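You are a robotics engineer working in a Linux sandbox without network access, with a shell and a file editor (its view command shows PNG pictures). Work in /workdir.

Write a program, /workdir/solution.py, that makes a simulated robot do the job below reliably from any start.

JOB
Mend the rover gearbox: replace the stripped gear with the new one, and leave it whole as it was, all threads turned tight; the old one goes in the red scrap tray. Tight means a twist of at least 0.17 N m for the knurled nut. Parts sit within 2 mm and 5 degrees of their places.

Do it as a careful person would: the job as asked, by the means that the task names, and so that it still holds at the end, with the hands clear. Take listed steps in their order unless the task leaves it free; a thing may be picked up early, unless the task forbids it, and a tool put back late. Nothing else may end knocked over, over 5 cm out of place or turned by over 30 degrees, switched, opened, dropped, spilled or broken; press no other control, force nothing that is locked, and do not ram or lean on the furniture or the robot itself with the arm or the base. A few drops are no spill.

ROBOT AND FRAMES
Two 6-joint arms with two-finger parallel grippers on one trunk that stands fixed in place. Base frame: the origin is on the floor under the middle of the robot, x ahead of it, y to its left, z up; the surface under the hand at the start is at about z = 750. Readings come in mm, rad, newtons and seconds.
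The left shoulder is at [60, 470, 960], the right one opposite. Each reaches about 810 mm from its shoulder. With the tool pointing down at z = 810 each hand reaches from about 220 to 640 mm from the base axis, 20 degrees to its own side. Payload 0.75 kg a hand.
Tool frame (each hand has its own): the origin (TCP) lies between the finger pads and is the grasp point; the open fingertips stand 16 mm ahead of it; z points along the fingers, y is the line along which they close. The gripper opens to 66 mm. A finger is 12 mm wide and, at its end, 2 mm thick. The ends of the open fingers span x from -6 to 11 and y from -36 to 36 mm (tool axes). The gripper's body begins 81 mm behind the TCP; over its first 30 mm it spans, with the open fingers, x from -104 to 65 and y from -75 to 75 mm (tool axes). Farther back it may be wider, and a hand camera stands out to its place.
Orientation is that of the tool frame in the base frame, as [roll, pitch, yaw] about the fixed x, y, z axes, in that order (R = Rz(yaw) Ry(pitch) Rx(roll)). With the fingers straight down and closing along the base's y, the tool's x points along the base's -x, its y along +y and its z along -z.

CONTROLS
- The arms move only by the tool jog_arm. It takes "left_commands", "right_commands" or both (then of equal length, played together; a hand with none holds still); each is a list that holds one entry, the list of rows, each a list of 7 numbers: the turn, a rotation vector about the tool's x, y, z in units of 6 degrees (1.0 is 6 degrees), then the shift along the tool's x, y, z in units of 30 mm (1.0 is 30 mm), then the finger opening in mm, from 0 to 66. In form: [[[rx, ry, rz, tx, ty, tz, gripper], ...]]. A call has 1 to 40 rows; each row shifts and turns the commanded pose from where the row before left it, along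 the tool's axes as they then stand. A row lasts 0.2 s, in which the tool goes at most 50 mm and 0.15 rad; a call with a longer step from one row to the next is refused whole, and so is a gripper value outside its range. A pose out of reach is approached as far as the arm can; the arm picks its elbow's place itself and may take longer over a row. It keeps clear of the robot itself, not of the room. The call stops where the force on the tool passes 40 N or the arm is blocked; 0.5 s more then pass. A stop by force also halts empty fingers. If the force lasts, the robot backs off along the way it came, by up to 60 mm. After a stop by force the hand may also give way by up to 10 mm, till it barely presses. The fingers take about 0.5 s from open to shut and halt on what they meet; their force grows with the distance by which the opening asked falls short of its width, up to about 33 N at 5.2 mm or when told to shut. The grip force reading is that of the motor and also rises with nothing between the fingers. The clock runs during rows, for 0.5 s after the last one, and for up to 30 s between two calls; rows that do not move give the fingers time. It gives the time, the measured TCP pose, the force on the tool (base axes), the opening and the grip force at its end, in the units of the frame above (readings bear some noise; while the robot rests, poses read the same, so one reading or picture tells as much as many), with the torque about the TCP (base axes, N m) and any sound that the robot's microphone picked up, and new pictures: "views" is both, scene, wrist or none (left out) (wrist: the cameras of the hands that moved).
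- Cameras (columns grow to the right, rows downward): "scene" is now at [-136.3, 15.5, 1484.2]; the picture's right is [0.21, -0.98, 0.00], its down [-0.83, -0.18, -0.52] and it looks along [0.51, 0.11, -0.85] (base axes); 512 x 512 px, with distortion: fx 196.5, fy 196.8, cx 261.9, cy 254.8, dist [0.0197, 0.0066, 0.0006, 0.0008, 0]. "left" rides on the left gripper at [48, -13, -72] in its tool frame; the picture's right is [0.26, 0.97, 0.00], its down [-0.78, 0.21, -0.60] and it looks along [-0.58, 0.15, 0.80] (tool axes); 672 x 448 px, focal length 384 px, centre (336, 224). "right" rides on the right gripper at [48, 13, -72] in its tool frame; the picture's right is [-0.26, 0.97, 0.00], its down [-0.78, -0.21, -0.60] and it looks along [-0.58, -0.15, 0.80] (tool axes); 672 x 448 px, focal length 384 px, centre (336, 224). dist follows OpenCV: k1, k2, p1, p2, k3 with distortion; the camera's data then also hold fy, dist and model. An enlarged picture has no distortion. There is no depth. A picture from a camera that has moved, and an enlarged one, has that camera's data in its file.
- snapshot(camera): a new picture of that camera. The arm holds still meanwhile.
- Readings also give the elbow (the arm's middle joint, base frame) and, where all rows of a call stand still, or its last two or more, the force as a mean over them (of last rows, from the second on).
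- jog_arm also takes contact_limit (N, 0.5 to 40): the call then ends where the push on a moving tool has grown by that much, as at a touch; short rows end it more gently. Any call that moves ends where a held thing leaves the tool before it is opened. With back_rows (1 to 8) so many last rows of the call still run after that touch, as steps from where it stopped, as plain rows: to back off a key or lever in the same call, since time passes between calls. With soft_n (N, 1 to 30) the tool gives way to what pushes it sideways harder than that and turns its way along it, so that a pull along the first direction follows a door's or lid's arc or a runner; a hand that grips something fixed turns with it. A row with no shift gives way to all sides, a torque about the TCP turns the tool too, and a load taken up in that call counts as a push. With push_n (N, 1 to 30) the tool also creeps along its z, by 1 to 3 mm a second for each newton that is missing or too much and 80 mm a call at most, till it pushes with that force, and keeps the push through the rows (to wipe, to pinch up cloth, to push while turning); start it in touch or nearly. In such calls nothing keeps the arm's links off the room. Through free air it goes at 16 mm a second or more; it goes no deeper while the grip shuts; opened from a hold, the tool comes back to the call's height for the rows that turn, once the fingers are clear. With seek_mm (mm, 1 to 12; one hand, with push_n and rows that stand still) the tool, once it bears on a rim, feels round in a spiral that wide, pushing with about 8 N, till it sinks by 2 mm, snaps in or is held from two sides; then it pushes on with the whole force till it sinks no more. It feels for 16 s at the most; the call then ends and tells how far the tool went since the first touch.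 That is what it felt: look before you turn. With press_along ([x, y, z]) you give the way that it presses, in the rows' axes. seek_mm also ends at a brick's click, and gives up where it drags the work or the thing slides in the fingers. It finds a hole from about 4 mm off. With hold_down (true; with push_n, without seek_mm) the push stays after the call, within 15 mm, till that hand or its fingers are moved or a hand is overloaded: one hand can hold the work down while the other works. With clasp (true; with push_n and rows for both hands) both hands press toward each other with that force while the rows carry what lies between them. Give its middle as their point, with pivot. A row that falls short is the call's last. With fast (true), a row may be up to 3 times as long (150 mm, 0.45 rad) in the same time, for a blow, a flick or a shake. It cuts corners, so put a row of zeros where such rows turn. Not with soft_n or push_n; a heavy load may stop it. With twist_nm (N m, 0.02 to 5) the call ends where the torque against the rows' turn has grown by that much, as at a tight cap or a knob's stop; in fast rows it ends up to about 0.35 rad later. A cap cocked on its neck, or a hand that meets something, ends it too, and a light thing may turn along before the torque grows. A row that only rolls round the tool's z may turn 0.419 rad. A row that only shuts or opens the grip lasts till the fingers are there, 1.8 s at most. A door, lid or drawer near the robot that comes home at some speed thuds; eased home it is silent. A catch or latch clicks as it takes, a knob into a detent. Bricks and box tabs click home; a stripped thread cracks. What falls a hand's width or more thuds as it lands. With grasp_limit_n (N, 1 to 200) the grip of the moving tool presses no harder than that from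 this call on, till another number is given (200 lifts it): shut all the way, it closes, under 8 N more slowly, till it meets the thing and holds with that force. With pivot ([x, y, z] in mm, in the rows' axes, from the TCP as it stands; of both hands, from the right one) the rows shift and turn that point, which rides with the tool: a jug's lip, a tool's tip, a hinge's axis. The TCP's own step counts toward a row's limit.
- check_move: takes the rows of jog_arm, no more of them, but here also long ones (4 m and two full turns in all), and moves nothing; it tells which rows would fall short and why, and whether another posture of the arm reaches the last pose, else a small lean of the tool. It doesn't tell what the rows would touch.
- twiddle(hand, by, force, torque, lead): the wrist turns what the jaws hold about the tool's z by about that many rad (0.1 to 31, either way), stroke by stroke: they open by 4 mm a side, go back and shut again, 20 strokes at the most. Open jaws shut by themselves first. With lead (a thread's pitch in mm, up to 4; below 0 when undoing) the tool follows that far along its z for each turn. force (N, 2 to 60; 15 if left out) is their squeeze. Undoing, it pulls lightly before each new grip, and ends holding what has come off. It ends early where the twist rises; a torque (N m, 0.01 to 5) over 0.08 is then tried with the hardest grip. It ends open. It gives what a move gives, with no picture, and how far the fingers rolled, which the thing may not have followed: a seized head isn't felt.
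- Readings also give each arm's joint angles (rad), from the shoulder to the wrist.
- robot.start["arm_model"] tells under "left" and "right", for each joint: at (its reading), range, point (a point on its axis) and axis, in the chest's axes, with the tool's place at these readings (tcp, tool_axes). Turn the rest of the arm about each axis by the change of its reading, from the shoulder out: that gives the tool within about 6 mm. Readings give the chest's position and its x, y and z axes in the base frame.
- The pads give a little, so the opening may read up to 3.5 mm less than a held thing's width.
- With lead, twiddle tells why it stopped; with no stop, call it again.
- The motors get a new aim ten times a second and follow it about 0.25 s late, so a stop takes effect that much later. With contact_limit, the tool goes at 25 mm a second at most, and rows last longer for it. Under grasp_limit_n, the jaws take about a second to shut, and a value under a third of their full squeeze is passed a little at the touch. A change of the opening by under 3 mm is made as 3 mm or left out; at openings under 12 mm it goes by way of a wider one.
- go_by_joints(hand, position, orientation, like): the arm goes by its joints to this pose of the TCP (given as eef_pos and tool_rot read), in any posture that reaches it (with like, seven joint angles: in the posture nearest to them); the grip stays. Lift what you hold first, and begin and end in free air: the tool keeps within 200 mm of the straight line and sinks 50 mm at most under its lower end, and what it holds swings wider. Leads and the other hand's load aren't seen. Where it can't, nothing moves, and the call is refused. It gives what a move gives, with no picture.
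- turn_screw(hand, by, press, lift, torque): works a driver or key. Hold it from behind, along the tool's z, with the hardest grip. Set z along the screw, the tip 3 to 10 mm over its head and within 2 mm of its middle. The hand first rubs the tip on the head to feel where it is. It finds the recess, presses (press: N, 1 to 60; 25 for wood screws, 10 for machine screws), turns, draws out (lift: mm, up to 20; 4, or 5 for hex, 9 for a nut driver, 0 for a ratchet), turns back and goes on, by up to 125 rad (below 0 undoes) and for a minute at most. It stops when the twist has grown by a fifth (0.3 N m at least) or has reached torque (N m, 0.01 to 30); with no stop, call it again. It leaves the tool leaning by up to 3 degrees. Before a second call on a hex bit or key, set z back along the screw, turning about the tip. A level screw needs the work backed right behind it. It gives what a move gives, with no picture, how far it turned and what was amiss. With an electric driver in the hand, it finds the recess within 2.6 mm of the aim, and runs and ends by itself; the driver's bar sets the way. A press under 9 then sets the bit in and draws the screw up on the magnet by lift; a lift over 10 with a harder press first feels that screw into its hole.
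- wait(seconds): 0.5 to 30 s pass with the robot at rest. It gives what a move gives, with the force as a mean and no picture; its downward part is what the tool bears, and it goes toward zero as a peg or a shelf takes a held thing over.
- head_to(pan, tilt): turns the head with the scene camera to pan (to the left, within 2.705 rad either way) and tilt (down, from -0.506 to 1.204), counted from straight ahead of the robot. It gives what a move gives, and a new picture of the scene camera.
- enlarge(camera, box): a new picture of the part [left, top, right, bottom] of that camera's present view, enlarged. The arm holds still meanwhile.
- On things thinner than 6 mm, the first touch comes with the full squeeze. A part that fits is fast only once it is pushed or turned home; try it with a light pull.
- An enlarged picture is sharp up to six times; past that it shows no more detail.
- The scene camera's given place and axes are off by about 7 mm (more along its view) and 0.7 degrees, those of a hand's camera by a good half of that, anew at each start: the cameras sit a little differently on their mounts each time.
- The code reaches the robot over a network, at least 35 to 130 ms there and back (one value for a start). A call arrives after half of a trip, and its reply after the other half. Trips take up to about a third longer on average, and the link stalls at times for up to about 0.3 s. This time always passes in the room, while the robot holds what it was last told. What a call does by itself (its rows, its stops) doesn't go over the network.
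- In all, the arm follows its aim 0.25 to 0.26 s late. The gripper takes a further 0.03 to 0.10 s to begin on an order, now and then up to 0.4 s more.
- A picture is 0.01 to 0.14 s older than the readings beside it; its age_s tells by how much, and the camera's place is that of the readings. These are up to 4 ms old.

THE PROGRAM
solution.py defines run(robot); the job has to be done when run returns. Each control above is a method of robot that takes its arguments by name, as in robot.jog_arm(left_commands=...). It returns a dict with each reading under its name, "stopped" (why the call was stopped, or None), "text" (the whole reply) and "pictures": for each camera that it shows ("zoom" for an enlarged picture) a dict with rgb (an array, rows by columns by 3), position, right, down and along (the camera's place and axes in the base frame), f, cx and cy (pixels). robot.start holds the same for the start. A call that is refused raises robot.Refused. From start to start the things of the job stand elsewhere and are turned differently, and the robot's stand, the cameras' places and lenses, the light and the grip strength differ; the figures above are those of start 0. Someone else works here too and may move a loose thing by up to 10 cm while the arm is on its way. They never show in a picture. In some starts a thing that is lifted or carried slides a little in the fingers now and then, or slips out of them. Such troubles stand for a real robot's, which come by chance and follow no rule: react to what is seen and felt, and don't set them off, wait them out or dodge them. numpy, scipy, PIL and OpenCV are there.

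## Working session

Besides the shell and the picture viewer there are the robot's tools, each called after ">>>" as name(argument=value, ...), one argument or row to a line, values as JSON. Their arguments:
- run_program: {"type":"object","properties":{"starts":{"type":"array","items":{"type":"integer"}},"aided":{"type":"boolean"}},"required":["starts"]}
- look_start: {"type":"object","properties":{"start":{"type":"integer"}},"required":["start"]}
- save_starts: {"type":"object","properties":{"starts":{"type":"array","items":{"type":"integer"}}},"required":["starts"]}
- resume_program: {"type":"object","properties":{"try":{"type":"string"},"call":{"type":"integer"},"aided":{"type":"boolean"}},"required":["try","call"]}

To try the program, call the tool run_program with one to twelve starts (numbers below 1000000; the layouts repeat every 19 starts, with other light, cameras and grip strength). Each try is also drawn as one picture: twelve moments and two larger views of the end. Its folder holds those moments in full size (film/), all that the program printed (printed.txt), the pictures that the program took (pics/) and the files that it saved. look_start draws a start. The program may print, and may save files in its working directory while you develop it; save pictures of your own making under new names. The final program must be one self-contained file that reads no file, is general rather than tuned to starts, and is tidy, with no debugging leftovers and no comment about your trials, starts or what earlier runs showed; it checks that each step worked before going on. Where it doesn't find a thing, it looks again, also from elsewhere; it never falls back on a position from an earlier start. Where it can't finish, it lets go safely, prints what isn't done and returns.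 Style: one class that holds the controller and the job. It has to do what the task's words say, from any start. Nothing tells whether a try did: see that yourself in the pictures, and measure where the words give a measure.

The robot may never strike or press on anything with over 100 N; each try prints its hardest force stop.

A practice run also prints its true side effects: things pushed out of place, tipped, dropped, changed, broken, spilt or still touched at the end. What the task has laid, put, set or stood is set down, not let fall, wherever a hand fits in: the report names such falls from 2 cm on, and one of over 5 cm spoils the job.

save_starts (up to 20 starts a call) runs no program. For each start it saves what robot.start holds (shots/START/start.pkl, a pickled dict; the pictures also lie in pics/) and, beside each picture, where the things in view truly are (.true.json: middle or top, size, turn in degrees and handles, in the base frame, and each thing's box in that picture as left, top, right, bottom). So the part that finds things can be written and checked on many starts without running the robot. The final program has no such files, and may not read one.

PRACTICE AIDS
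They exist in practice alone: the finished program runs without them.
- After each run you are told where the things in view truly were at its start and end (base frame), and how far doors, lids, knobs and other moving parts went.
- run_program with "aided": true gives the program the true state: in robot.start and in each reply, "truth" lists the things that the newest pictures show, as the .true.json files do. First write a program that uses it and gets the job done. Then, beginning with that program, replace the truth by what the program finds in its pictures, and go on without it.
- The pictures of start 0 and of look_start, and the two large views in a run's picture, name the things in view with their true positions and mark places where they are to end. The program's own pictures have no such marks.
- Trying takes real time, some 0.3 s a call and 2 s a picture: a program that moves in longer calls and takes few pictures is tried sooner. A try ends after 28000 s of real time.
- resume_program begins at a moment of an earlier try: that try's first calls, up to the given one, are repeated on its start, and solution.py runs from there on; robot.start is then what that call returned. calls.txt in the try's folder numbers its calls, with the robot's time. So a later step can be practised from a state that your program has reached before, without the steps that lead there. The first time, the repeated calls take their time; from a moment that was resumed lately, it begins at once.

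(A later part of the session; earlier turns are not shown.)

```bash
cd /workdir; cat src/d_control.py
```

```text
# ---------------------------------------------------------------------------------------- the job

OPEN = 66.0
TABLE_Z = 750.0
TRAVEL_Z = 175.0
WORK_AREA = np.array([[200.0, -330.0, TABLE_Z], [200.0, 380.0, TABLE_Z], [620.0, 0.0, TABLE_Z]])
SURVEY_AREA = np.array([[-200.0, -300.0, 0.0], [-200.0, 390.0, 0.0], [130.0, 0.0, 0.0]])
PLATFORM = hull(corners((-300, -700, 0), (180, 700, 835)))
BACK_OFF = np.array([0.0, -0.032, -0.02, 0.0, 0.052, 0.0])
ASIDE = np.array([0.014, 0.0, 0.0, 0.0, 0.0, 0.0])
SLACK = np.array([0.0, -0.021, -0.018, 0.0, 0.006, 0.0])
STROKE = 2.9
THREAD = 6 * 2 * np.pi
TIGHT = 0.17


class GearboxRepair:
    """Controls both arms and does the job.

    A thing that is not where it was thought to be raises LookupError, upon which it is looked for
    and the step is begun again. A step that cannot be done raises RuntimeError.
    """

    def __init__(self, robot):
        self.robot, self.now = robot, dict(robot.start)
        chest = from_axes(self.now["chest axes"], self.now["chest position"])
        self.arms = []
        for name, side in (("left", 1), ("right", -1)):
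            arm = SimpleNamespace(
                name=name, side=side, chain=chain_of(self.now["arm_model"][name], chest), grip=OPEN, held=None,
                base=np.eye(4), offsets=np.zeros(6), mount=camera_mount(side), mount_doubt=spread(0.007, 4.5),
                sights=[], postures=np.zeros((0, 6)), ripple=np.zeros((0, 6)), lag=np.zeros(3), skew=np.zeros(3),
                parked=False)
            self.take_up_command(arm)
            self.arms.append(arm)
        self.base, self.head = np.eye(4), None
        self.things = [
            SimpleNamespace(name=name, shape=form, seat=seat, pose=seat, state=state, undone=0.0) for name, form, seat, state in (
                ("left nut", NUT, upright(0, STUD_Y, NUT_Z), "seated"), ("right nut", NUT, upright(0, -STUD_Y, NUT_Z), "seated"),
                ("cover", COVER, upright(0, 0, COVER_Z), "seated"), ("old gear", GEAR, upright(0, AXLE_Y, GEAR_Z), "seated"),
                ("new gear", GEAR, upright(0, AXLE_Y, GEAR_Z), "lost"), ("scrap tray", TRAY, None, "lost"))]
        *self.nuts, self.cover, self.old_gear, self.new_gear, self.tray = self.things

    # ------------------------------------------------------------------------- readings and motion

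    def call(self, control, **arguments):
        reply = getattr(self.robot, control)(**arguments)
        self.now.update({key: value for key, value in reply.items() if key != "pictures"})
        return reply

    def joints(self, arm):
        return np.array(self.now[arm.name + "_joint angles"])[JOINTS]

    def gap(self, arm):
        return self.now[arm.name + "_finger_gap"]

    def twist(self, arm):
        """The torque with which the hand turns what it holds clockwise, as seen from above."""
        return self.now[arm.name + "_wrist_torque"][2]

    def true_joints(self, arm, joints):
        return joints + arm.offsets + likeness(joints, arm.postures)[0] @ arm.ripple

    def tool(self, arm, joints=None):
        """Where the tool truly is at these joint readings, or now, as far as the hand's camera has told."""
        return arm.base @ forward(arm.chain, self.true_joints(arm, self.joints(arm) if joints is None else joints))[0]

    def joints_for(self, arm, pose):
        """The joint readings at which the tool truly has this pose, or None if it cannot get there."""
        true = backward(arm.chain, inverse(arm.base) @ pose)
        if true is None:
            return None
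        joints = 2 * true - self.true_joints(arm, true)
        joints += true - self.true_joints(arm, joints)
        inside = (joints > arm.chain.limits[:, 0] + 0.03) & (joints < arm.chain.limits[:, 1] - 0.03)
        return joints if inside.all() and joints[2] > STRAIGHT_ELBOW else None

    def toward(self, arm, place):
        """The bearing of a place from the arm's shoulder."""
        ray = np.asarray(place)[:2] - apply(arm.base, arm.chain.shoulder)[:2]
        return np.arctan2(ray[1], ray[0])

    def reaching(self, arm, pose):
        """The joint readings for a pose, leaning about the pads as far as the arm needs to get there."""
        pads = frame(place=apply(pose, (0, 0, PAD_Z)))
        bearing = self.toward(arm, pads[:3, 3])
        for lean in np.arange(0, 0.8, 0.004):
            leaning = frame(rotation_by(lean * np.array([np.sin(bearing), -np.cos(bearing), 0])))
            joints = self.joints_for(arm, pads @ leaning @ inverse(pads) @ pose)
            if joints is not None:
                return joints
        raise RuntimeError(f"the {arm.name} hand cannot reach {pose[:3, 3].round()}")

    def take_up_command(self, arm):
        """Go on from the measured pose, after the robot has ended a move by itself."""
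        arm.goal = self.joints(arm)
        arm.command = forward(arm.chain, arm.goal)[0]

    def rows_to(self, arm, joints, step=35.0):
        """Rows that take the tool along a straight line to the pose of these joint readings."""
        end = forward(arm.chain, joints)[0][:3, 3] + arm.lag
        start, spin = arm.command[:3, 3].copy(), joints - arm.goal
        turn = np.abs(spin[5] - spin[0]) + np.abs(spin[3]) + np.abs(spin[1] + spin[2] + spin[4])
        count = max(1, int(np.ceil(max(np.linalg.norm(end - start) / step, turn / 0.11))))
        rows = []
        for share in np.arange(1, count + 1) / count:
            facing = rotation_by(arm.skew) @ forward(arm.chain, arm.goal + share * spin)[0][:3, :3]
            pose = frame(facing, start + share * (end - start))
            rows.append([*(twist_of(inverse(arm.command) @ pose) / ROW_UNITS).tolist(), arm.grip])
            arm.command = pose
        arm.goal = joints
        return rows

    def roll_of(self, arm, joints):
        """The wrist's angle about the tool's z, which is clockwise as seen from above."""
        return joints[5] * np.sign(arm.chain.axes[5] @ arm.chain.tool[:3, 2])

    def roll_rows(self, arm, roll, step=0.41, pivot=(0, 0, 0)):
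        """Rows that turn the tool about its z, or a line beside it, until the wrist stands at this angle."""
        turn = roll - self.roll_of(arm, arm.goal)
        count = int(abs(turn) / step) + 1
        arm.goal, arm.command = np.r_[arm.goal[:5], self.roll_of(arm, np.full(6, roll))], arm.command @ turned_about(pivot, turn)
        return [[0.0, 0.0, float(turn / count / ROW_UNITS[2]), 0.0, 0.0, 0.0, arm.grip]] * count

    def grip_rows(self, arm, opening, count=2):
        arm.grip = float(opening)
        return [[0.0] * 6 + [arm.grip]] * count

    def release_rows(self, arm, form):
        """Rows that ease off any push and then open the fingers."""
        return self.rows_to(arm, self.joints(arm) + SLACK / 2) + self.grip_rows(arm, self.opening(form))

    def opening(self, form):
        return min(OPEN, form.width + 20)

    def jog(self, arm, rows, **options):
        """Play rows, and tell whether all of them were played."""
        arm.parked = False
        for first in range(0, len(rows), 40):
            reply = self.call("jog_arm", **{arm.name + "_commands": [rows[first:first + 40]]}, **options)
            cut_short = reply["stopped"] or any("out of reach" in key for key in reply)
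            if cut_short:
                self.take_up_command(arm)
                break
        if arm.held and self.gap(arm) < arm.held.shape.width - 6:
            self.lose(arm)
        return not cut_short

    def lose(self, arm):
        part, arm.held = arm.held, None
        part.state, part.pose = "lost", upright(*self.tool(arm)[:2, 3])
        raise LookupError(f"the {part.name} slipped from the fingers")

    def move(self, arm, *poses, step=35.0):
        return self.jog(arm, [row for pose in poses for row in self.rows_to(arm, self.reaching(arm, pose), step)])

    def lift(self, arm, height, step=7.0):
        """Rise straight up from where the tool is, and tell how far it got. The command first takes up the joints' slack."""
        tool = self.tool(arm)
        joints = [self.reaching(arm, shifted(tool, UP * rise)) + SLACK for rise in (0, height)]
        self.jog(arm, self.rows_to(arm, joints[0]) + self.rows_to(arm, joints[1], step))
        return self.tool(arm)[2, 3] - tool[2, 3]

    def travel(self, arm, pose):
        """Go to a pose by way of the travelling height, unless it is straight above or below."""
        ends = self.tool(arm), pose
        far = np.linalg.norm((ends[0] - pose)[:2, 3]) > 15 or abs(wrapped(yaw_of(ends[0]) - yaw_of(pose))) > 0.4
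        way = [shifted(end, UP * (TRAVEL_Z - end[2, 3])) for end in ends if far and end[2, 3] < TRAVEL_Z - 5]
        for _ in range(3):
            if self.move(arm, *way, pose):
                return
            way = [shifted(self.tool(arm), UP * 30)] + way[-1:]
        raise RuntimeError(f"the {arm.name} arm is blocked")

    def approach(self, arm, pose, within=0.5, tries=5):
        """Come down on a pose. Friction makes the joints trail their command, so they always arrive
        from the same side, and what they still miss by is added to the command for the next try."""
        joints = self.reaching(arm, pose)
        pose = self.tool(arm, joints)
        for _ in range(tries):
            rows = [row for detour in (BACK_OFF, BACK_OFF + ASIDE, BACK_OFF) for row in self.rows_to(arm, joints + detour)]
            self.jog(arm, rows + self.rows_to(arm, joints, 11))
            tool = self.tool(arm)
            miss, skew = pose[:3, 3] - tool[:3, 3], rotation_vector(pose @ inverse(tool))
            askew = np.linalg.norm(skew) > 0.012 + 0.004 * within
            arm.lag = np.clip(arm.lag + miss @ arm.base[:3, :3], -20, 20)
            arm.skew = np.clip(arm.skew + askew * skew @ arm.base[:3, :3], -0.03, 0.03)
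            if np.hypot(*miss[:2]) < within and abs(miss[2]) < within + 0.7 and not askew:
                arm.lag[:2] -= (miss @ arm.base[:3, :3])[:2]
                return True
        return False

    def lower(self, arm, pose, beyond=3.0, lead=4.0):
        """Lower the tool towards a pose until something stops it, and tell how far above the pose that is.
        The command never leads the tool by more than a few millimetres, which keeps the push light."""
        left = self.tool(arm)[2, 3] - pose[2, 3]
        while True:
            aim = max(left - lead, -beyond)
            self.move(arm, shifted(pose, UP * aim), step=3)
            before, left = left, self.tool(arm)[2, 3] - pose[2, 3]
            if before - left < 0.6 or aim == -beyond:
                return left

    def feel_for_hole(self, arm):
        """Let the robot search in a spiral until the held part slips over its pin."""
        down = {"press_along": (-UP @ self.tool(arm)[:3, :3]).tolist()}
        if self.jog(arm, self.grip_rows(arm, 0, 3), push_n=8, seek_mm=4, **down):
            # The spiral has left the command somewhere unknown. A stop on contact brings it back to the tool.
            self.take_up_command(arm)
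            self.jog(arm, [[0.0] * 3 + [0.06 * each for each in down["press_along"]] + [0.0]] * 6, contact_limit=1)

    def park(self, arm):
        """Take a hand aside, out of the other's way and of the head's view."""
        if not arm.parked:
            tool = self.tool(arm)
            if arm.sights and tool[2, 3] < TRAVEL_Z - 5:
                self.move(arm, shifted(tool, UP * (TRAVEL_Z - tool[2, 3])))
            arm.grip = OPEN
            arm.parked = self.jog(arm, self.rows_to(arm, backward(arm.chain, pointing_down((280, 420 * arm.side, 1010), 0))))

    def make_way(self, arm):
        self.park(self.arms[arm is self.arms[0]])

    # --------------------------------------------------------------------------------- calibrating

    def gearbox(self, without=None):
        """The housing with the parts that sit in it; gears have play, so their edges are left out."""
        seated = [part for part in self.things if part.state == "seated" and part is not without]
        whole = joined([(np.eye(4), HOUSING)] + [(part.seat, part.shape) for part in seated])
        whole.edges = joined([(np.eye(4), HOUSING)] + [(part.seat, part.shape) for part in seated if part.shape is not GEAR]).edges
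        return whole

    def calibrate(self, arm):
        """Fit joint offsets, the arm's place and the camera's mount to all sights of the gearbox."""
        count = len(arm.sights)
        arm.postures = np.array([sight.joints for sight in arm.sights])
        arm.ripple = np.vstack([arm.ripple, np.zeros((count - len(arm.ripple), 6))])
        doubt = block_diag(np.eye(6) * 0.04 ** 2, np.eye(3) * 9.0 ** 2, arm.mount_doubt,
                           np.kron(likeness(arm.postures, arm.postures) + np.eye(count) * 0.0008 ** 2, np.eye(6)))
        noise = block_diag(*[sight.noise for sight in arm.sights])
        for _ in range(3):
            slopes, misses = np.zeros((6 * count, len(doubt))), []
            state = np.r_[arm.offsets, arm.base[:3, 3] - self.base[:3, 3], twist_of(inverse(arm.seen_mount) @ arm.mount),
                          (likeness(arm.postures, arm.postures) @ arm.ripple).ravel()]
            for k, sight in enumerate(arm.sights):
                camera, rows = self.camera_slopes(arm, sight.joints)
                slopes[6 * k:6 * k + 6, :15], slopes[6 * k:6 * k + 6, 15 + 6 * k:21 + 6 * k] = rows, rows[:, :6]
                misses.append(twist_of(sight.camera @ inverse(camera)))
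            arm.gain = slopes.T @ np.linalg.inv(slopes @ doubt @ slopes.T + noise)
            pull = arm.gain @ (np.ravel(misses) + slopes @ state)
            state, arm.ripple = doubt @ pull, pull[15:].reshape(count, 6)
            arm.offsets, arm.base, arm.mount = state[:6], shifted(self.base, state[6:9]), arm.seen_mount @ motion(state[9:15])
        arm.gain = arm.gain @ slopes

    def camera_slopes(self, arm, joints):
        """The camera's pose at these readings, and its twist for each of the calibrated numbers."""
        pose, twists = forward(arm.chain, self.true_joints(arm, joints))
        camera = arm.base @ pose @ arm.mount
        return camera, np.c_[spatial(arm.base) @ twists, np.eye(6)[:, 3:], spatial(camera)]

    def camera_doubt(self, arm):
        """Where the camera is expected to be, and the covariance of that."""
        joints = self.joints(arm)
        camera, rows = self.camera_slopes(arm, joints)
        shared = block_diag(np.eye(6) * 0.04 ** 2, np.eye(3) * 9.0 ** 2, arm.mount_doubt)
        doubt = rows @ shared @ rows.T + rows[:, :6] @ rows[:, :6].T * (0.004 ** 2 + 0.0015 ** 2)
        if arm.sights:
            link = np.c_[rows @ shared, rows[:, :6] @ np.kron(likeness(joints, arm.postures), np.eye(6))]
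            doubt = doubt - link @ arm.gain @ link.T
        return camera, doubt + spread(0.001, 0.3)

    def anchor(self, arm, view):
        """Fit the gearbox in a hand's picture and renew the arm's calibration with it."""
        camera, doubt = self.camera_doubt(arm)
        gearbox, starts = self.gearbox(), None
        if len(arm.sights) < 2:
            seat = self.cover.seat
            standing = moved_solids(inverse(seat), self.gearbox(self.cover).solids[len(HOUSING.solids):])
            starts = search_slab(view, COVER, inverse(camera) @ seat, moved_doubt(inverse(seat), doubt), standing)
            starts = [start @ inverse(seat) for start in starts]
        fit = best_fit(view, gearbox, inverse(camera), doubt * 2, starts)
        if fit.support < 30 or fit.share < 0.35:
            return False
        noise = np.linalg.inv(fit.information + np.linalg.inv(spread(0.05, 10))) + spread(0.0008, 0.1)
        arm.sights.append(SimpleNamespace(joints=self.joints(arm), camera=inverse(fit.pose), noise=noise))
        self.calibrate(arm)
        return True

    def measure_mount(self, arm):
        """Find out how the camera sits on the hand, from the fingers as they show against the table."""
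        picture = self.robot.start["pictures"][arm.name]
        for place in ((330, 250, 980), (300, 150, 930), (350, 350, 930)):
            fit = find_fingers(view_of(picture), self.gap(arm), arm.mount, moved_doubt(arm.mount, arm.mount_doubt))
            if fit.share > 0.6:
                arm.seen_mount = arm.mount = inverse(fit.pose)
                information = spatial(arm.mount).T @ fit.information @ spatial(arm.mount)
                arm.mount_doubt = np.linalg.inv(np.linalg.inv(arm.mount_doubt) + information) + spread(0, 0.15)
                return
            self.make_way(arm)
            self.jog(arm, self.rows_to(arm, backward(arm.chain, pointing_down(np.multiply(place, (1, arm.side, 1)), 0))))
            picture = self.call("snapshot", camera=arm.name)["pictures"][arm.name]
        raise RuntimeError(f"the {arm.name} camera does not show the fingers")

    def find_gearbox(self):
        """Find the gearbox with the head; from then on places are given in its frame."""
        whole, seat = self.gearbox(), self.cover.seat
        standing = moved_solids(inverse(seat), self.gearbox(self.cover).solids[len(HOUSING.solids):])
        for pan in (0.0, 0.3, -0.3):
            self.head = view_of(self.call("head_to", pan=pan, tilt=0.95)["pictures"]["scene"])
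            wide = self.overview(WORK_AREA * (1, 1 + 2 * abs(pan), 1))
            for place in patches(wide, COVER, TABLE_Z + COVER_Z, (400, 0), 500):
                doubt, fits = spread((0.015, 0.015, 0.03), (8, 8, 10)), []
                near = self.overview(apply(place, corners((-50, -130, -COVER_Z), (50, 130, 20))))
                for yaw in (0, np.pi):
                    expected = inverse(near.camera) @ place @ upright(0, 0, 0, yaw)
                    starts = [start @ inverse(seat) for start in search_slab(near, COVER, expected, doubt, standing)]
                    fits.append(best_fit(near, whole, expected @ inverse(seat), doubt, starts))
                fit = max(fits, key=lambda each: each.merit)
                if fit.share > 0.38:
                    self.base = inverse(near.camera @ fit.pose)
                    return
        raise RuntimeError("the gearbox was not found")

    def get_bearings(self, arm):
        """Calibrate an arm from two sights of the closed gearbox, taken well above it."""
        self.make_way(arm)
        arm.base = self.base.copy()
        for back in (0, 50, 100, 25, 75):
            for x, y, yaw in ((-10, 90, -1.4), (-60, 70, -0.8)):
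                place = np.array([x, y * arm.side, 0]) * (1 + back / 90) + UP * 205
                pose = pointing_down(place, yaw * arm.side)
                if len(arm.sights) < 2 and self.within_lean(arm, pose, 0.5):
                    self.move(arm, pose)
                    self.look(arm)

    def within_lean(self, arm, pose, lean):
        ray = pose[:3, 3] + UP * WRIST_TO_TCP * np.cos(lean) - apply(arm.base, arm.chain.shoulder)
        return np.hypot(np.hypot(*ray[:2]) - WRIST_TO_TCP * np.sin(lean), ray[2]) < REACH - 10
```

```bash
cd /workdir; sed -n 1,260p src/e_job.py
```

```text
    # -------------------------------------------------------------------------------------- looking

    def overview(self, points):
        """An enlarged picture from the head that takes in these points."""
        pixels = project(self.head, apply(inverse(self.base @ self.head.camera), points))
        middle, half = (pixels.min(0) + pixels.max(0)) / 2, np.ptp(pixels, axis=0).max() / 2
        box = np.clip(np.r_[middle - half, middle + half], 0, 511)
        view = view_of(self.call("enlarge", camera="scene", box=[int(edge) for edge in box])["pictures"]["zoom"])
        view.camera = self.base @ view.camera
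        return view

    def survey(self):
        """The table round the gearbox as the head sees it, with the empty hands out of the way."""
        for arm in self.arms:
            if not arm.held:
                self.park(arm)
        return self.overview(SURVEY_AREA)

    def look(self, arm):
        """Take a picture with a hand, and learn from it how the hand holds its part and where the hand is."""
        picture = self.call("snapshot", camera=arm.name)["pictures"][arm.name]
        view = view_of(picture, moved_solids(inverse(arm.mount), [hull(piece) for piece in finger_corners(self.gap(arm))], 1.0))
        if arm.held:
            self.measure_hold(arm, view)
            view.screens += moved_solids(inverse(arm.mount) @ arm.held.in_hand, arm.held.shape.solids, 2.0)
        view.anchored = self.anchor(arm, view)
        view.camera = self.tool(arm) @ arm.mount
        return view

    def measure_hold(self, arm, view):
        """A held part can slide along the pads and turn about the line between them."""
        part = arm.held
        expected, pads = inverse(arm.mount) @ part.in_hand, inverse(part.in_hand) @ frame(place=(part.shape.pad, 0, PAD_Z))
        for scale in (1, 4):
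            doubt = spread((0.008, 0.03 * scale, 0.01), (1.5 * scale, 0.5, 1.5 * scale))
            doubt = moved_doubt(pads, doubt) + spread((0, 0, 0.06 * (part.shape is GEAR)), 0)
            fit = best_fit(view, part.shape, expected, doubt, tries=20 * scale)
            if fit.share > 0.36:
                part.in_hand = arm.mount @ fit.pose
                return True
        return False

    def fit_near(self, view, thing, place, doubt, wide=False):
        """Fit a thing near a place; the result's pose is in the gearbox's frame."""
        form, expected, starts = thing.shape, inverse(view.camera) @ place, None
        view = SimpleNamespace(**vars(view))
        view.screens = view.screens + moved_solids(inverse(view.camera), self.gearbox(thing).solids, 0.3)
        if wide and form is not NUT and form is not GEAR:
            starts = search_slab(view, form, expected, doubt)
        fit = best_fit(view, form, expected, doubt, starts, 24 if wide or form is GEAR else 8)
        fit.pose, fit.good = view.camera @ fit.pose, fit.share > 0.35 and fit.support > 0.15 * len(form.edges)
        return fit

    def spot(self, view, thing):
        """Look for a loose thing in a picture, first where it was, and note its pose if it shows."""
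        form, fits = thing.shape, []
        turn = 0.02 if form is NUT else 0.1
        if thing.state == "loose":
            fits = [self.fit_near(view, thing, thing.pose, spread((0.008, 0.008, turn), (4, 4, 3)), True)]
        if not any(fit.good for fit in fits):
            middle = view.camera[:2, 3] if view.camera[2, 3] < 500 else (-40, 40)
            if form is NUT or form is GEAR:
                places, doubt = bores(view, form, 0, middle, 350), spread((0.008, 0.008, turn), (2, 2, 4))
            else:
                turns = np.arange(0, form.period - 1, np.pi)
                places = [place @ upright(0, 0, 0, yaw) for place in patches(view, form, 0, middle, 400)[:3] for yaw in turns]
                doubt = spread((0.008, 0.008, 0.12), (12, 12, 6))
            others = [other.pose for other in self.things if other is not thing and other.state == "loose"]
            places = [place for place in places if all(np.linalg.norm((place - other)[:2, 3]) > 18 for other in others)]
            fits = [self.fit_near(view, thing, place, doubt, True) for place in places]
        fits = [fit for fit in fits if fit.good]
        if fits:
            pose, eye = max(fits, key=lambda fit: fit.merit).pose, view.camera[:3, 3]
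            place = pose[:3, 3] if eye[2] < 500 else eye + (pose[:3, 3] - eye) * eye[2] / (eye[2] - pose[2, 3])
            thing.state, thing.pose = "loose", upright(*place, yaw_of(pose))
        return bool(fits)

    def find(self, thing):
        """Look for a loose thing with the head, and then with the hands all round the gearbox."""
        if self.spot(self.survey(), thing):
            return
        for x, y, yaw in ((30, 130, -1.2), (10, -130, 1.2), (-130, 120, -1.0), (-130, -150, 1.0), (-60, 260, -0.5), (-60, -230, 0.3)):
            pose = pointing_down((x, y, 215), yaw)
            for arm in sorted(self.arms, key=lambda each: -each.side * y):
                if len(arm.sights) > 1 and not any(each.held for each in self.arms if each is not arm) and self.within_lean(arm, pose, 0.4):
                    self.make_way(arm)
                    self.travel(arm, pose)
                    if self.spot(self.look(arm), thing):
                        return
                    break
        raise RuntimeError(f"the {thing.name} was not found")

    # ------------------------------------------------------------------------------------- planning

    def obstacles(self, part, place):
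        """What a hand has to keep clear of when it holds a part at a place off the gearbox."""
        top = 114 if any(nut.state == "seated" for nut in self.nuts) else 112 if self.cover.state == "seated" else 107
        leaflet = np.array([[-0.98, 0, 0.2, 0.98 * max(104, place[0, 3] + 70)]])
        solids = [HOUSING.solids[0], block(28, 84, 0, top), leaflet] + moved_solids(self.base, [PLATFORM])
        for thing in self.things:
            if thing.state == "loose" and thing is not part:
                solids += moved_solids(thing.pose, TRAY_WALLS if thing is self.tray else thing.shape.solids)
        return solids

    def stance(self, arm, part, place, in_hand, room=4.0):
        """The best tool pose that has the part at this place, or None if there is none with so much room."""
        form, bearing = part.shape, self.toward(arm, place[:3, 3])
        poses = [place @ upright(0, 0, 0, yaw) @ inverse(in_hand) for yaw in np.arange(0, 6.2, form.period)]
        seated = place[2, 3] > 40
        outward = 3 * np.array([np.cos(bearing), np.sin(bearing), 0]) + UP * (form.entry + 6 if seated else 12)
        hand, solids, best = hand_points(self.opening(form)), self.obstacles(part, place), None
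        for pose in sorted(poses, key=lambda each: abs(wrapped(yaw_of(each) - bearing))):
            if self.joints_for(arm, shifted(pose, outward)) is not None:
                clearance = np.inf if seated else distance_to(apply(pose, hand), solids).min()
                if clearance > room:
                    best, room = pose, clearance + 1
                if clearance > 14:
                    break
        return best

    def plan(self, part, places, arms=None, most_lean=0.56):
        """The arm and the most upright hold with which a part can be held at each of these places."""
        for lean in np.arange(0, most_lean, 0.025):
            for arm in arms or self.arms:
                for turn in (-np.pi / 2 * arm.side, np.pi / 2 * arm.side) if part is self.cover else (0,):
                    in_hand = holding(part.shape, lean, turn)
                    if len(arm.sights) > 1 and all(self.stance(arm, part, place, in_hand) is not None for place in places):
                        return arm, in_hand
        return None, None

    def free_spot(self, view, arm, part, in_hand, keep_clear=(), suits=lambda place: True):
        """The nearest place of bare table where the hand can set a part down."""
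        room, places = elbow_room(view, (-40, 50), 340, 4.0)
        for pose, form in [(thing.pose, thing.shape) for thing in self.things if thing.state == "loose" and thing is not part] + list(keep_clear):
            room = np.minimum(room, distance_to(places.reshape(-1, 3), moved_solids(pose, form.solids)).reshape(room.shape) - 10)
        if part is self.cover:
            room = cv2.erode(room, np.ones((1, 35)), borderValue=0) - 4
        places, room = places[::3, ::3].reshape(-1, 3), room[::3, ::3].ravel()
        cost = np.hypot(places[:, 0] + 90, places[:, 1] - 150 * arm.side) + 15 * np.maximum(0, 52 - room)
        for k in np.argsort(cost):
            if room[k] > 32 and places[k, 0] < 60:
                place = upright(*places[k])
                if self.stance(arm, part, place, in_hand, 10) is not None and suits(place):
                    return place
        raise RuntimeError(f"there is no room on the table for the {part.name}")

    # ------------------------------------------------------------------------------------- handling

    def refresh(self, view, part):
        """Measure the pose of a part that is about to be taken, or has just been let go."""
        if part.state == "loose":
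            seen = self.spot(view, part)
        else:
            tilt, rise = (0.005, 1.0) if part.state == "seated" else (0.02, 2.5)
            fit = self.fit_near(view, part, part.pose, spread((tilt, tilt, 0.1 if part.shape is GEAR else 0.01), (1, 1, rise)))
            seen = fit.good
            if seen:
                part.pose = fit.pose
        if not seen:
            part.state = "lost"
            raise LookupError(f"the {part.name} is not where it was")

    def reach_for(self, arm, part, in_hand):
        """Bring the open fingers round a part, looking again on the way."""
        self.make_way(arm)
        arm.grip = self.opening(part.shape)
        for height in (45, 10, 0):
            before, grasp = part.pose, self.stance(arm, part, upright(*part.pose[:3, 3], yaw_of(part.pose)), in_hand, 2)
            if grasp is None:
                raise LookupError(f"the {part.name} cannot be taken as planned")
            if height > 10:
                self.travel(arm, shifted(grasp, UP * height))
            else:
                self.approach(arm, shifted(grasp, UP * height), 0.6 + 0.2 * height)
            if height:
                self.refresh(self.look(arm), part)
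            if np.linalg.norm((part.pose - before)[:2, 3]) > 14:
                raise LookupError(f"the {part.name} has been moved")

    def shut_on(self, arm, part):
        """Shut the fingers, check that the part is between them, and note how it lies there."""
        self.jog(arm, self.grip_rows(arm, 0))
        if abs(self.gap(arm) - part.shape.width + 1) > 4:
            self.jog(arm, self.release_rows(arm, part.shape))
            self.lift(arm, 50, 15)
            raise LookupError(f"the fingers missed the {part.name}")
        part.in_hand = inverse(self.tool(arm)) @ part.pose
        part.in_hand[1, 3] -= apply(part.in_hand, (0, 0, part.shape.grip))[1]

    def take(self, arm, part, in_hand):
        self.reach_for(arm, part, in_hand)
        self.shut_on(arm, part)
        rise = 20 if part.state == "loose" else part.shape.entry + 8
        if part is self.old_gear and part.state == "seated":
            self.new_gear.seat = upright(0, AXLE_Y, GEAR_Z, yaw_of(part.pose))
        arm.held, part.state = part, "held"
        self.lift(arm, rise)
        self.look(arm)

    def fetch(self, part, goals, arms=None, most_lean=0.56):
        """Take a part so that it can be put at the goals, by way of another place on the table if need be."""
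        arm, in_hand = self.plan(part, [part.pose, *goals], arms, most_lean)
        if arm is None:
            self.put_aside(part, lambda place: self.plan(part, [place, *goals], arms, most_lean)[0] is not None)
            raise LookupError(f"the {part.name} has to be taken anew")
        self.take(arm, part, in_hand)
        return arm

    def let_go(self, arm, state):
        """Open the fingers, rise clear of the part and see how it has come to rest."""
        part, pose = arm.held, self.tool(arm) @ arm.held.in_hand
        arm.held, part.state, part.pose = None, state, upright(*pose[:3, 3], yaw_of(pose))
        self.jog(arm, self.release_rows(arm, part.shape))
        self.lift(arm, 35, 15)
        self.refresh(self.look(arm), part)

    def carry(self, arm, place, height):
        """Bring the held part to this height over a place, and take a picture from there."""
        self.travel(arm, shifted(self.placing(arm, place), UP * height))
        return self.look(arm)

    def placing(self, arm, place):
        """The tool pose that has the held part at a place."""
        part = arm.held
        if part.shape is NUT and place is part.seat:
            pose = self.over_stud(arm, part, NUT_Z + 6, -STROKE)
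            return shifted(pose, (place - pose @ part.in_hand)[:3, 3])
        pose = self.stance(arm, part, place, part.in_hand, 0)
        if pose is None:
            raise LookupError(f"the {part.name} has turned in the fingers")
        return pose

    def set_down(self, arm, place):
        self.carry(arm, place, 40)
        pose = self.placing(arm, place)
        self.approach(arm, shifted(pose, UP * 13), 3)
        self.lower(arm, pose, 14)
        self.let_go(arm, "loose")

    def line_up(self, arm):
        """Bring the held part just above its pins, and return the tool pose that would seat it."""
        part = arm.held
        self.carry(arm, part.seat, part.shape.entry + 25)
        self.approach(arm, shifted(self.placing(arm, part.seat), UP * (part.shape.entry + 5)), 1.5)
        self.look(arm)
        pose = self.placing(arm, part.seat)
        self.approach(arm, shifted(pose, UP * (part.shape.entry + 4)), 0.5)
        return pose

    def slide_home(self, arm, pose):
        """Work the held gear or cover down over its pins, and tell whether it got to its seat."""
        part = arm.held
        left = self.lower(arm, pose)
        if left > part.shape.entry - 4:
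            self.feel_for_hole(arm)
            pose = shifted(pose, (self.tool(arm) - pose)[:3, 3] * (1, 1, 0))
            left = self.lower(arm, pose)
        for swing in np.array([1, 2, 2, 3]) * (0.02 if part is self.cover else 0.1):
            if not 3 < left < part.shape.entry - 2:
                break
```

```bash
cd /workdir; sed -n 260,470p src/e_job.py; cat dev/hook.py dev/e6.py dev/lg.py dev/ov.py dev/lib.py dev/ed.py dev/fake.py
```

```text
                break
            self.move(arm, *[turned_about((0, AXLE_Y, 0), turn) @ shifted(pose, UP * (left - 2))
                             for turn in swing * np.array([0.5, 1, 0.5, 0, -0.5, -1, -0.5, 0])])
            left = self.lower(arm, pose)
        return left < 5

    # ------------------------------------------------------------------------------------- the nuts

    def over_stud(self, arm, nut, height, roll):
        """The tool pose that holds a nut at this height on its stud, with the wrist at this angle
        and the fingertips clear of the cover. It leans as far as a whole stroke needs."""
        place = np.r_[nut.seat[:2, 3], max(height, NUT_Z + 1.5)]
        joints = self.reaching(arm, upright(*place + UP * 4, self.toward(arm, place)) @ inverse(holding(NUT, 0)))
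        return shifted(self.tool(arm, joints), -UP * 4) @ turned_about((NUT.pad, 0, 0), roll - self.roll_of(arm, joints))

    def nut_arm(self, nut):
        """The arm that stands most upright over a nut's stud."""
        arms = [arm for arm in self.arms if len(arm.sights) > 1 and self.within_lean(arm, shifted(nut.seat, UP * 25), 0.3)]
        if not arms:
            raise RuntimeError(f"neither hand reaches the {nut.name}")
        return min(arms, key=lambda arm: round(tilt_of(self.over_stud(arm, nut, NUT_Z, 0)), 3))

    def grip_nut(self, arm, nut, roll):
        """Take a fresh grip on a nut that is on its stud, with the wrist at this angle."""
        self.make_way(arm)
        if np.linalg.norm((self.tool(arm) - nut.seat)[:2, 3]) > 12:
            arm.grip = self.opening(NUT)
            self.travel(arm, shifted(self.over_stud(arm, nut, NUT_Z, 0), UP * 35))
            self.refresh(self.look(arm), nut)
        clear = self.reaching(arm, self.over_stud(arm, nut, nut.pose[2, 3], 0)) + BACK_OFF
        self.jog(arm, self.release_rows(arm, NUT) + self.rows_to(arm, np.r_[clear[:5], arm.goal[5]]) + self.roll_rows(arm, roll))
        for _ in range(3):
            self.approach(arm, self.over_stud(arm, nut, nut.pose[2, 3], roll), 1.2, 3)
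            self.refresh(self.look(arm), nut)
            if np.linalg.norm((self.tool(arm) - self.over_stud(arm, nut, nut.pose[2, 3], roll))[:3, 3]) < 2.2:
                break
        seen = (nut.pose[2, 3] - NUT_Z) * 2 * np.pi
        nut.undone = np.clip(nut.undone, seen - 7, seen + 7)
        self.shut_on(arm, nut)

    def turn_nut(self, arm, nut, roll, step=0.41, **options):
        """Turn the gripped nut about its own axis until the wrist stands at this angle."""
        pivot, before = apply(nut.in_hand, (0, 0, NUT.grip)), self.roll_of(arm, self.joints(arm))
        done = self.jog(arm, self.roll_rows(arm, min(roll, STROKE), step, pivot), pivot=pivot.tolist(), **options)
        nut.undone -= self.roll_of(arm, self.joints(arm)) - before
        nut.pose = shifted(nut.seat, UP * np.clip(nut.undone, 0, THREAD) / (2 * np.pi))
        return done

    def comes_off(self, arm, nut):
        """Pull lightly at the gripped nut, and keep it in the hand if it follows."""
        arm.held = nut
        if self.lift(arm, 10, 4) < 4.5:
            arm.held, nut.state = None, "on pins"
            return False
        nut.state = "held"
        self.lift(arm, 15)
        return True

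    def unscrew(self, arm, nut):
        """Undo a nut in strokes, and end with it in the hand."""
        nut.state = "on pins"
        for _ in range(14):
            self.grip_nut(arm, nut, STROKE)
            self.turn_nut(arm, nut, -STROKE)
            if nut.undone > THREAD + 1.5 and self.comes_off(arm, nut):
                self.jog(arm, self.roll_rows(arm, 0))
                self.look(arm)
                return
        raise RuntimeError(f"the {nut.name} does not come off")

    def start_thread(self, arm, nut):
        """Set the held nut on its stud and turn it under a light push until the thread holds it."""
        for _ in range(4):
            if tilt_of(nut.in_hand) > 0.12:
                raise LookupError(f"the {nut.name} has turned in the fingers")
            self.lower(arm, shifted(self.line_up(arm), UP * 6), 2)
            nut.undone = THREAD
            self.turn_nut(arm, nut, 0, 0.25)
            self.turn_nut(arm, nut, STROKE)
            if not self.comes_off(arm, nut):
                return
        raise LookupError(f"the thread of the {nut.name} does not catch")

    def run_down(self, arm, nut):
        """Turn a nut down in quick strokes while it is surely free, then slowly until it is tight."""
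        drag = []
        for _ in range(12):
            self.grip_nut(arm, nut, -STROKE)
            if nut.undone > 1.5 and self.turn_nut(arm, nut, nut.undone - 1.3 - STROKE, twist_nm=0.2):
                drag.append(self.twist(arm))
            if self.tighten(arm, nut, np.median(drag + [0.06])):
                self.jog(arm, self.release_rows(arm, NUT))
                self.lift(arm, 30, 15)
                return
        raise RuntimeError(f"the {nut.name} does not get tight")

    def tighten(self, arm, nut, drag):
        """Use the rest of a stroke to tighten a nut, with a margin for the noise of the reading, and tell
        whether that was enough. Drag is what the twist reads while the nut runs free."""
        while self.roll_of(arm, arm.goal) < STROKE - 0.05 and not self.turn_nut(arm, nut, STROKE, 0.06, twist_nm=0.1):
            twists = []
            while self.roll_of(arm, arm.goal) < STROKE and len(twists) < 20 and (len(twists) < 4 or max(twists) > 0.08):
                self.turn_nut(arm, nut, self.roll_of(arm, arm.goal) + 0.03)
                twists.append(self.twist(arm) - drag)
                if twists[-1] > TIGHT + 0.1:
                    return True
            if sum(twist > TIGHT + 0.03 for twist in twists) > 2:
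                return True
        return False

    # ------------------------------------------------------------------------------------ the steps

    def get_ready(self):
        for arm in self.arms:
            self.measure_mount(arm)
        for arm in self.arms:
            self.park(arm)
        self.find_gearbox()
        for arm in self.arms[::-1]:
            self.get_bearings(arm)
        self.find(self.tray)
        self.find(self.new_gear)

    def put_aside(self, part, suits=lambda place: True):
        """Lay a part on a free place of the table, from wherever it is."""
        view, arm = self.survey(), next((arm for arm in self.arms if arm.held is part), None)
        if arm:
            self.set_down(arm, self.free_spot(view, arm, part, part.in_hand))
        elif part.shape is NUT and part.state != "loose":
            arm, for_cover = self.nut_arm(part), []
            if self.cover.state == "seated":
                hand, in_hand = self.plan(self.cover, [self.cover.pose])
                for_cover = [(self.free_spot(view, hand, self.cover, in_hand), COVER)]
            place = self.free_spot(view, arm, part, holding(NUT, 0), for_cover)
            self.unscrew(arm, part)
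            self.set_down(arm, place)
        else:
            arm, in_hand = self.plan(part, [part.pose])
            if arm is None:
                raise RuntimeError(f"neither hand reaches the {part.name}")
            place = self.free_spot(view, arm, part, in_hand, suits=suits)
            self.take(arm, part, in_hand)
            self.set_down(arm, place)

    def take_off(self, part):
        if part.state != "loose":
            self.put_aside(part)

    def in_tray(self, gear):
        return gear.state == "loose" and (np.abs((inverse(self.tray.pose) @ gear.pose)[:2, 3]) < np.subtract(TRAY.half, 15)).all()

    def scrap(self, gear):
        self.find(self.tray)
        arm = self.fetch(gear, [shifted(self.tray.pose, UP * TRAY_FLOOR)])
        if not self.spot(self.carry(arm, shifted(self.tray.pose, UP * TRAY_FLOOR), 80), self.tray):
            self.carry(arm, gear.seat, 70)
            self.find(self.tray)
        self.set_down(arm, shifted(self.tray.pose, UP * TRAY_FLOOR))
        if not self.in_tray(gear):
            raise LookupError("the old gear is not in the tray")

    def put_in(self, part):
        """Fit the new gear or the cover."""
        arm = self.fetch(part, [part.seat])
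        for _ in range(4):
            pose = self.line_up(arm)
            if self.slide_home(arm, pose):
                self.let_go(arm, "on pins")
                return self.check_seat(part)
            self.lift(arm, pose[2, 3] + part.shape.entry + 10 - self.tool(arm)[2, 3])
        raise LookupError(f"the {part.name} does not go in")

    def screw_on(self, nut):
        arm = self.nut_arm(nut)
        if nut.state == "loose":
            self.fetch(nut, [], [arm], 0.06)
            self.start_thread(arm, nut)
        self.run_down(arm, nut)
        self.refresh(self.look(arm), nut)
        if nut.pose[2, 3] > NUT_Z + 1.5:
            self.unscrew(arm, nut)
            raise LookupError(f"the {nut.name} jammed on its thread")
        self.check_seat(nut)

    def check_seat(self, part):
        if abs(part.pose[2, 3] - part.seat[2, 3]) > 2.5 or tilt_of(part.pose) > 0.06:
            raise LookupError(f"the {part.name} does not sit right")
        part.state, part.pose = "seated", part.seat

    def persist(self, step, part):
        """Do a step, and begin it again whenever its part turns out to be elsewhere."""
        for _ in range(8):
            try:
                if part.state == "held":
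                    self.put_aside(part)
                if part.state == "lost":
                    self.find(part)
                return step(part)
            except LookupError as trouble:
                print(f"Trying again: {trouble}.")
        raise RuntimeError(f"the {part.name} could not be handled")

    def mend(self):
        steps = ([(self.take_off, part) for part in (*self.nuts, self.cover)] + [(self.scrap, self.old_gear)]
                 + [(self.put_in, part) for part in (self.new_gear, self.cover)] + [(self.screw_on, nut) for nut in self.nuts])
        self.get_ready()
        for step, part in steps:
            self.persist(step, part)
        for arm in self.arms:
            self.park(arm)


# ======== development hooks ========
import pickle, os, time, traceback
np.set_printoptions(suppress=True, linewidth=200)
def log(*a):
    with open('log.txt', 'a') as f: print(*a, file=f)
_best_fit = best_fit
FITS = []
def best_fit(view, part, expected, doubt, *a, **k):
    f = _best_fit(view, part, expected, doubt, *a, **k); FITS.append((f, f.pose, expected, doubt)); del FITS[:-20]
    return f
def r1(x, n=1): return np.round(x, n).tolist()
class Dev(GearboxRepair):
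    ncall = 0
    def call(self, control, **a):
        self.ncall += 1
        r = GearboxRepair.call(self, control, **a)
        with open('trace.txt', 'a') as f:
            f.write(f"--- {self.ncall} {control} " + str({k: (len(v[0]) if 'commands' in k else v) for k, v in a.items()}) + '\n' + r['text'] + '\n')
        if r.get('stopped'): log(self.ncall, control, 'STOPPED', r['stopped'])
        if any('out of reach' in k for k in r): log(self.ncall, 'OUT OF REACH')
        if r.get('pictures'):
            st = {k: v for k, v in self.__dict__.items() if k not in ('robot', 'head')}
            pickle.dump(dict(reply=r, state=st), open(f'v{self.ncall:04d}.pkl', 'wb'))
        return r
    def jog(self, arm, rows, **o):
        try: return GearboxRepair.jog(self, arm, rows, **o)
        finally:
            if arm.sights: self.say(arm, f'  jog{len(rows)}')
    def anchor(self, arm, view):
        t = self.tool(arm)[:3, 3]; ok = GearboxRepair.anchor(self, arm, view); fit, pose, exp, doubt = FITS[-1]
        d = twist_of(inverse(pose) @ exp)
        log(self.ncall, ' sight', arm.name[0], 'OK' if ok else '--', round(fit.support), round(fit.share, 2), r1(np.degrees(d[:3]), 2), r1(apply(motion(d), t) - t), 'maha', round(float(d @ np.linalg.solve(doubt, d)), 1))
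        return ok
    def measure_hold(self, arm, view):
        p = arm.held; b = p.in_hand; ok = GearboxRepair.measure_hold(self, arm, view); fit = FITS[-1][0]; g = (0, 0, p.shape.grip)
        log(self.ncall, ' hold', p.name, 'OK' if ok else 'FAILED', round(fit.support), round(fit.share, 2), 'grip point', r1(apply(p.in_hand, g), 2), 'moved', r1(apply(p.in_hand, g) - apply(b, g), 2), 'tilt', r1(np.degrees(p.in_hand[:2, 2])), 'turned', r1(np.degrees(rotation_vector(p.in_hand @ inverse(b)))))
        self.truth(p)
        return ok
    def fit_near(self, view, thing, place, doubt, wide=False):
        f = GearboxRepair.fit_near(self, view, thing, place, doubt, wide)
        log(self.ncall, ' fit', thing.name, 'OK' if f.good else '--', round(f.support), round(f.share, 2), r1(f.pose[:3, 3]), 'yaw', r1(np.degrees(yaw_of(f.pose))), 'tilt', r1(np.degrees(f.pose[:2, 2])), 'from', r1(place[:3, 3]))
        if f.good: self.truth(thing)
        return f
    def say(self, arm, tag=''):
        t = self.tool(arm); n = arm.name; g = arm.base @ forward(arm.chain, self.true_joints(arm, arm.goal))[0]
        log(self.ncall, tag, n[0], r1(t[:3, 3]), 'miss', r1(t[:3, 3] - g[:3, 3]), r1(np.degrees(rotation_vector(t @ inverse(g)))), 'tilt', r1(np.degrees(t[:2, 2])), 'yaw', round(np.degrees(yaw_of(t)), 1), 'roll', round(self.roll_of(arm, self.joints(arm)), 2), 'gap', self.gap(arm), 'F', self.now[n + '_ft_force'], self.now[n + '_wrist_torque'][2], 'lag', r1(arm.lag), 't', self.now['t'])
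    def check(self, tag):
        log('CHECK', tag, 'call', self.ncall, 't', self.now['t'])
        pickle.dump({k: v for k, v in self.__dict__.items() if k not in ('robot',)}, open(f'ck_{tag}.pkl', 'wb'))
    def persist(self, step, part):
        self.check(step.__name__ + '_' + part.name.replace(' ', '_')); return GearboxRepair.persist(self, step, part)
    def load(self, path):
        self.__dict__.update(pickle.load(open('/workdir/runs/' + path, 'rb')))
        for t in self.things: t.shape = dict(nut=NUT, cover=COVER, gear=GEAR, tray=TRAY)[t.name.split()[-1]]
    def truth(self, thing):
        T = self.now.get('truth') or []; T = T['things'] if isinstance(T, dict) else T
        name = {'old gear': 'stripped gear', 'cover': 'gearbox cover'}.get(thing.name, 'knurled nut' if thing.shape is NUT else thing.name)
        c = np.round(inverse(self.base)[:2, 3] / 50 - (.4, .9)) * 50 + (20, 45)
        o = [(r1(np.array(t['centre']) - (*c, 750 + thing.shape.height / 2)), t.get('yaw'), t.get('tilt')) for t in T if t['name'] == name]
        if o: log('      truth', o)
def traced(name):
    inner = getattr(GearboxRepair, name)
    def f(self, *a, **k):
        log('##', self.ncall, name, [getattr(x, 'name', None) or (r1(x[:3, 3]) if getattr(x, 'shape', 0) == (4, 4) else '') for x in a]); t = time.process_time()
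        try: r = inner(self, *a, **k)
        except Exception as e:
            log('## raised', name, repr(e))
            if type(e) not in (LookupError, RuntimeError): log(traceback.format_exc())
            raise
        if name == 'plan': log('##   ->', r[0] and (r[0].name, r1(np.degrees(tilt_of(r[1])))), round(time.process_time() - t, 1), 's')
        if name in ('free_spot',): log('##   ->', r1(r[:3, 3]), round(time.process_time() - t, 1), 's')
        if name in ('lower', 'approach', 'lift', 'slide_home', 'tighten', 'comes_off'): log('##   ->', name, r)
        return r
    f.__name__ = name; setattr(Dev, name, f)
for _n in 'take set_down put_in unscrew screw_on tighten find plan free_spot lower approach lift let_go get_bearings slide_home feel_for_hole start_thread comes_off scrap put_aside grip_nut'.split():
    if hasattr(GearboxRepair, _n): traced(_n)
def run(robot):
    j = Dev(robot)
    try: j.mend(); log('DONE', j.now['t']); print('DONE')
    except Exception: log(traceback.format_exc()); print(traceback.format_exc()[-200:])
#!/usr/bin/env python3
# lg.py RUN from to [level]: compact log between call numbers. level 0: steps; 1: + fits; 2: + jogs; 3: + sights
import sys,re,glob
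run=glob.glob('/workdir/runs/'+sys.argv[1]+'*')[0]; a,b=int(sys.argv[2]),int(sys.argv[3]); lv=int(sys.argv[4]) if len(sys.argv)>4 else 1
n=0; out=[]
for l in open(run+'/log.txt'):
    l=l.rstrip(); m=re.match(r'(?:## )?(\d+) ',l)
    if m: n=int(m[1])
    if not a<=n<=b: continue
    l=re.sub(r' +',' ',l).replace(', ',',').replace("'",'').replace('-0.0,','0,').replace('0.0,','0,') if False else re.sub(r' +',' ',l).replace(', ',',').replace("'",'')
    l=re.sub(r'(\d)\.0\b',r'\1',l)
    if re.match(r'## (\d+ (approach|lift|lower|plan|free_spot|let_go|comes_off|slide_home|tighten|grip_nut)|-> (approach|lift))',l): continue
    if ' jog' in l and 'STOPPED' not in l:
        if lv<2: continue
        l=re.sub(r' miss (\[\S*\]) \[\S*\]',r' m\1',l); l=re.sub(r' lag \S* t \S*| yaw \S*','',l)
    elif ' sight ' in l:
        if lv<3: continue
    elif ' fit ' in l or ' hold ' in l:
        if lv<1 and 'FAILED' not in l and ' -- ' not in l: continue
        l=re.sub(r' from .*| moved \S*| turned \S*','',l).replace('grip point ','')
    elif l.startswith(' truth'):
        if lv<1: continue
        t=re.findall(r'\((\[\S*?\],[^)]*)\)',l)
        if len(t)>1:
            t=[x for x in t if not re.match(r'\[0,-?72,99\]',x)] or t
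        if out: out[-1]+=' T'+' '.join(t)
        continue
    l=l.replace('; the commanded pose is now the measured one','').replace('jog_arm STOPPED stopped in','STOP')
    out.append(l)
print('\n'.join(x[:170] for x in out))
# ov.py COLS SCALE RUN calls... : overlay of the gearbox fit (red) and of every non-lost thing's fit (blue)
from lib import *
ims=[];lab=[]
for x in sys.argv[3:]:
    if not x.isdigit(): run=glob.glob('/workdir/runs/'+x+'*')[0].split('/')[-1];continue
    j,a,pic=load2(run,int(x)); v=j.look(a); cam=inverse(v.camera)
    im=draw(v,cam,j.gearbox(),2)
    for t in j.things:
        if t.state in('on pins','loose') or (t.state=='seated' and t.shape is GEAR and j.cover.state!='seated'):
            f=j.fit_near(v,t,t.pose,spread((.02,.02,.1),(1,1,2.5))); im=draw(v,cam@f.pose,t.shape,2,im,(255,0,0)); f.support>10 and print(x,t.name,round(f.share,2),f.pose[:3,3].round(1),truth(j,t))
        if t is a.held: im=draw(v,inverse(a.mount)@t.in_hand,t.shape,2,im,(255,0,255))
    ims.append(im);lab.append(run[4:]+' '+x)
mont(ims,'/workdir/pics/m.png',int(sys.argv[1]),float(sys.argv[2])/2,lab)
import sys,glob,pickle,time
sys.path[:0]=['/workdir','/workdir/dev']
open('/workdir/dev/_all.py','w').write(''.join(open(f).read() for f in sorted(glob.glob('/workdir/src/[a-z]_*.py'))));exec(compile(open('/workdir/dev/_all.py').read(),'/workdir/dev/_all.py','exec'))
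from mont import mont
np.set_printoptions(suppress=True,linewidth=200)
def draw(view,pose,part,scale=1,im=None,col=(0,0,255)):
    if im is None: im=cv2.resize(view.rgb[:,:,::-1].copy(),None,fx=scale,fy=scale,interpolation=cv2.INTER_CUBIC)
    ok=in_sight(view,pose,part.edges[:,:3],part.solids)
    for u in project(view,apply(pose,part.edges[ok,:3])): cv2.circle(im,tuple((((u+.5)*scale-.5)*16).round().astype(int)),12,col,-1,cv2.LINE_AA,4)
    return im
def load(run,n):
    d=pickle.load(open(f'/workdir/runs/{run}/v{n:04d}.pkl','rb'));j=GearboxRepair.__new__(GearboxRepair);j.__dict__.update(d['state']);j.note=lambda *a:None
    name,pic=list(d['reply']['pictures'].items())[-1];j.robot=SimpleNamespace(snapshot=lambda **k:d['reply'],enlarge=lambda **k:d['reply'])
    return j,({a.name:a for a in j.arms}.get(name)),pic
def load2(run,n):
    j,a,pic=load(run,n)
    for t in j.things: t.shape=dict(nut=NUT,cover=COVER,gear=GEAR,tray=TRAY)[t.name.split()[-1]]
    return j,a,pic
def truth(j,thing):
    T=j.now.get('truth') or []; T=T['things'] if isinstance(T,dict) else T
    name={'old gear':'stripped gear','cover':'gearbox cover'}.get(thing.name,'knurled nut' if thing.shape is NUT else thing.name)
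    c=np.round(inverse(j.base)[:2,3]/50-(.4,.9))*50+(20,45)
    return [np.array(t['centre'])-(*c,750+thing.shape.height/2) for t in T if t['name']==name]
def sub(path, old, new):
    path='/workdir/src/'+path; s=open(path).read(); assert s.count(old)==1,(path,old,s.count(old)); open(path,'w').write(s.replace(old,new))
def swap(path, start, end, new):
    path='/workdir/src/'+path; s=open(path).read(); a=s.index(start); b=s.index(end,a+1) if end else len(s); open(path,'w').write(s[:a]+new+s[b:])
# dry check of planning on saved head pictures
from lib import *
from d1 import *
for s in D:
    j=GearboxRepair(SimpleNamespace(start=D[s]['start']))
    c=truth(s,'gearbox cover','near')[0]['centre'];j.base=inverse(upright(c[0],c[1],750))
    for a in j.arms:a.base=j.base;a.sights=[0,0]
    v=view_of(D[s]['wide']['pictures']['zoom']);v.camera=j.base@v.camera
    t0=time.time();o=[j.spot(v,j.tray),j.spot(v,j.new_gear)]
    if not o[1]: j.new_gear.pose=upright(66,71);j.new_gear.state='loose'
    try:
        ca,ch=j.plan(j.cover,[j.cover.pose]);cs=j.free_spot(v,ca,j.cover,ch);o+=[ca.name[0],round(np.degrees(tilt_of(ch))),cs[:2,3].round()]
        for nut in j.nuts:
            a=j.nut_arm(nut);nut.pose=j.free_spot(v,a,nut,holding(NUT,0),[(cs,COVER)]);nut.state='loose';o+=[a.name[0],round(np.degrees(tilt_of(j.over_stud(a,nut,NUT_Z,STROKE))),1),round(j.roll_of(a,j.reaching(a,j.over_stud(a,nut,NUT_Z,-STROKE))),2),nut.pose[:2,3].round()]
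        j.cover.pose=j.free_spot(v,ca,j.cover,ch);j.cover.state='loose';o+=[j.cover.pose[:2,3].round()]
        for p,g in ((j.old_gear,shifted(j.tray.pose,UP*4)),(j.new_gear,j.new_gear.seat)):
            a,h=j.plan(p,[p.pose,g]);o+=[a and (a.name[0],round(np.degrees(tilt_of(h))),round(np.degrees(yaw_of(j.stance(a,p,p.pose,h)))))]
    except RuntimeError as e:o.append(e)
    print(s%19,*o,round(time.time()-t0,1))
```

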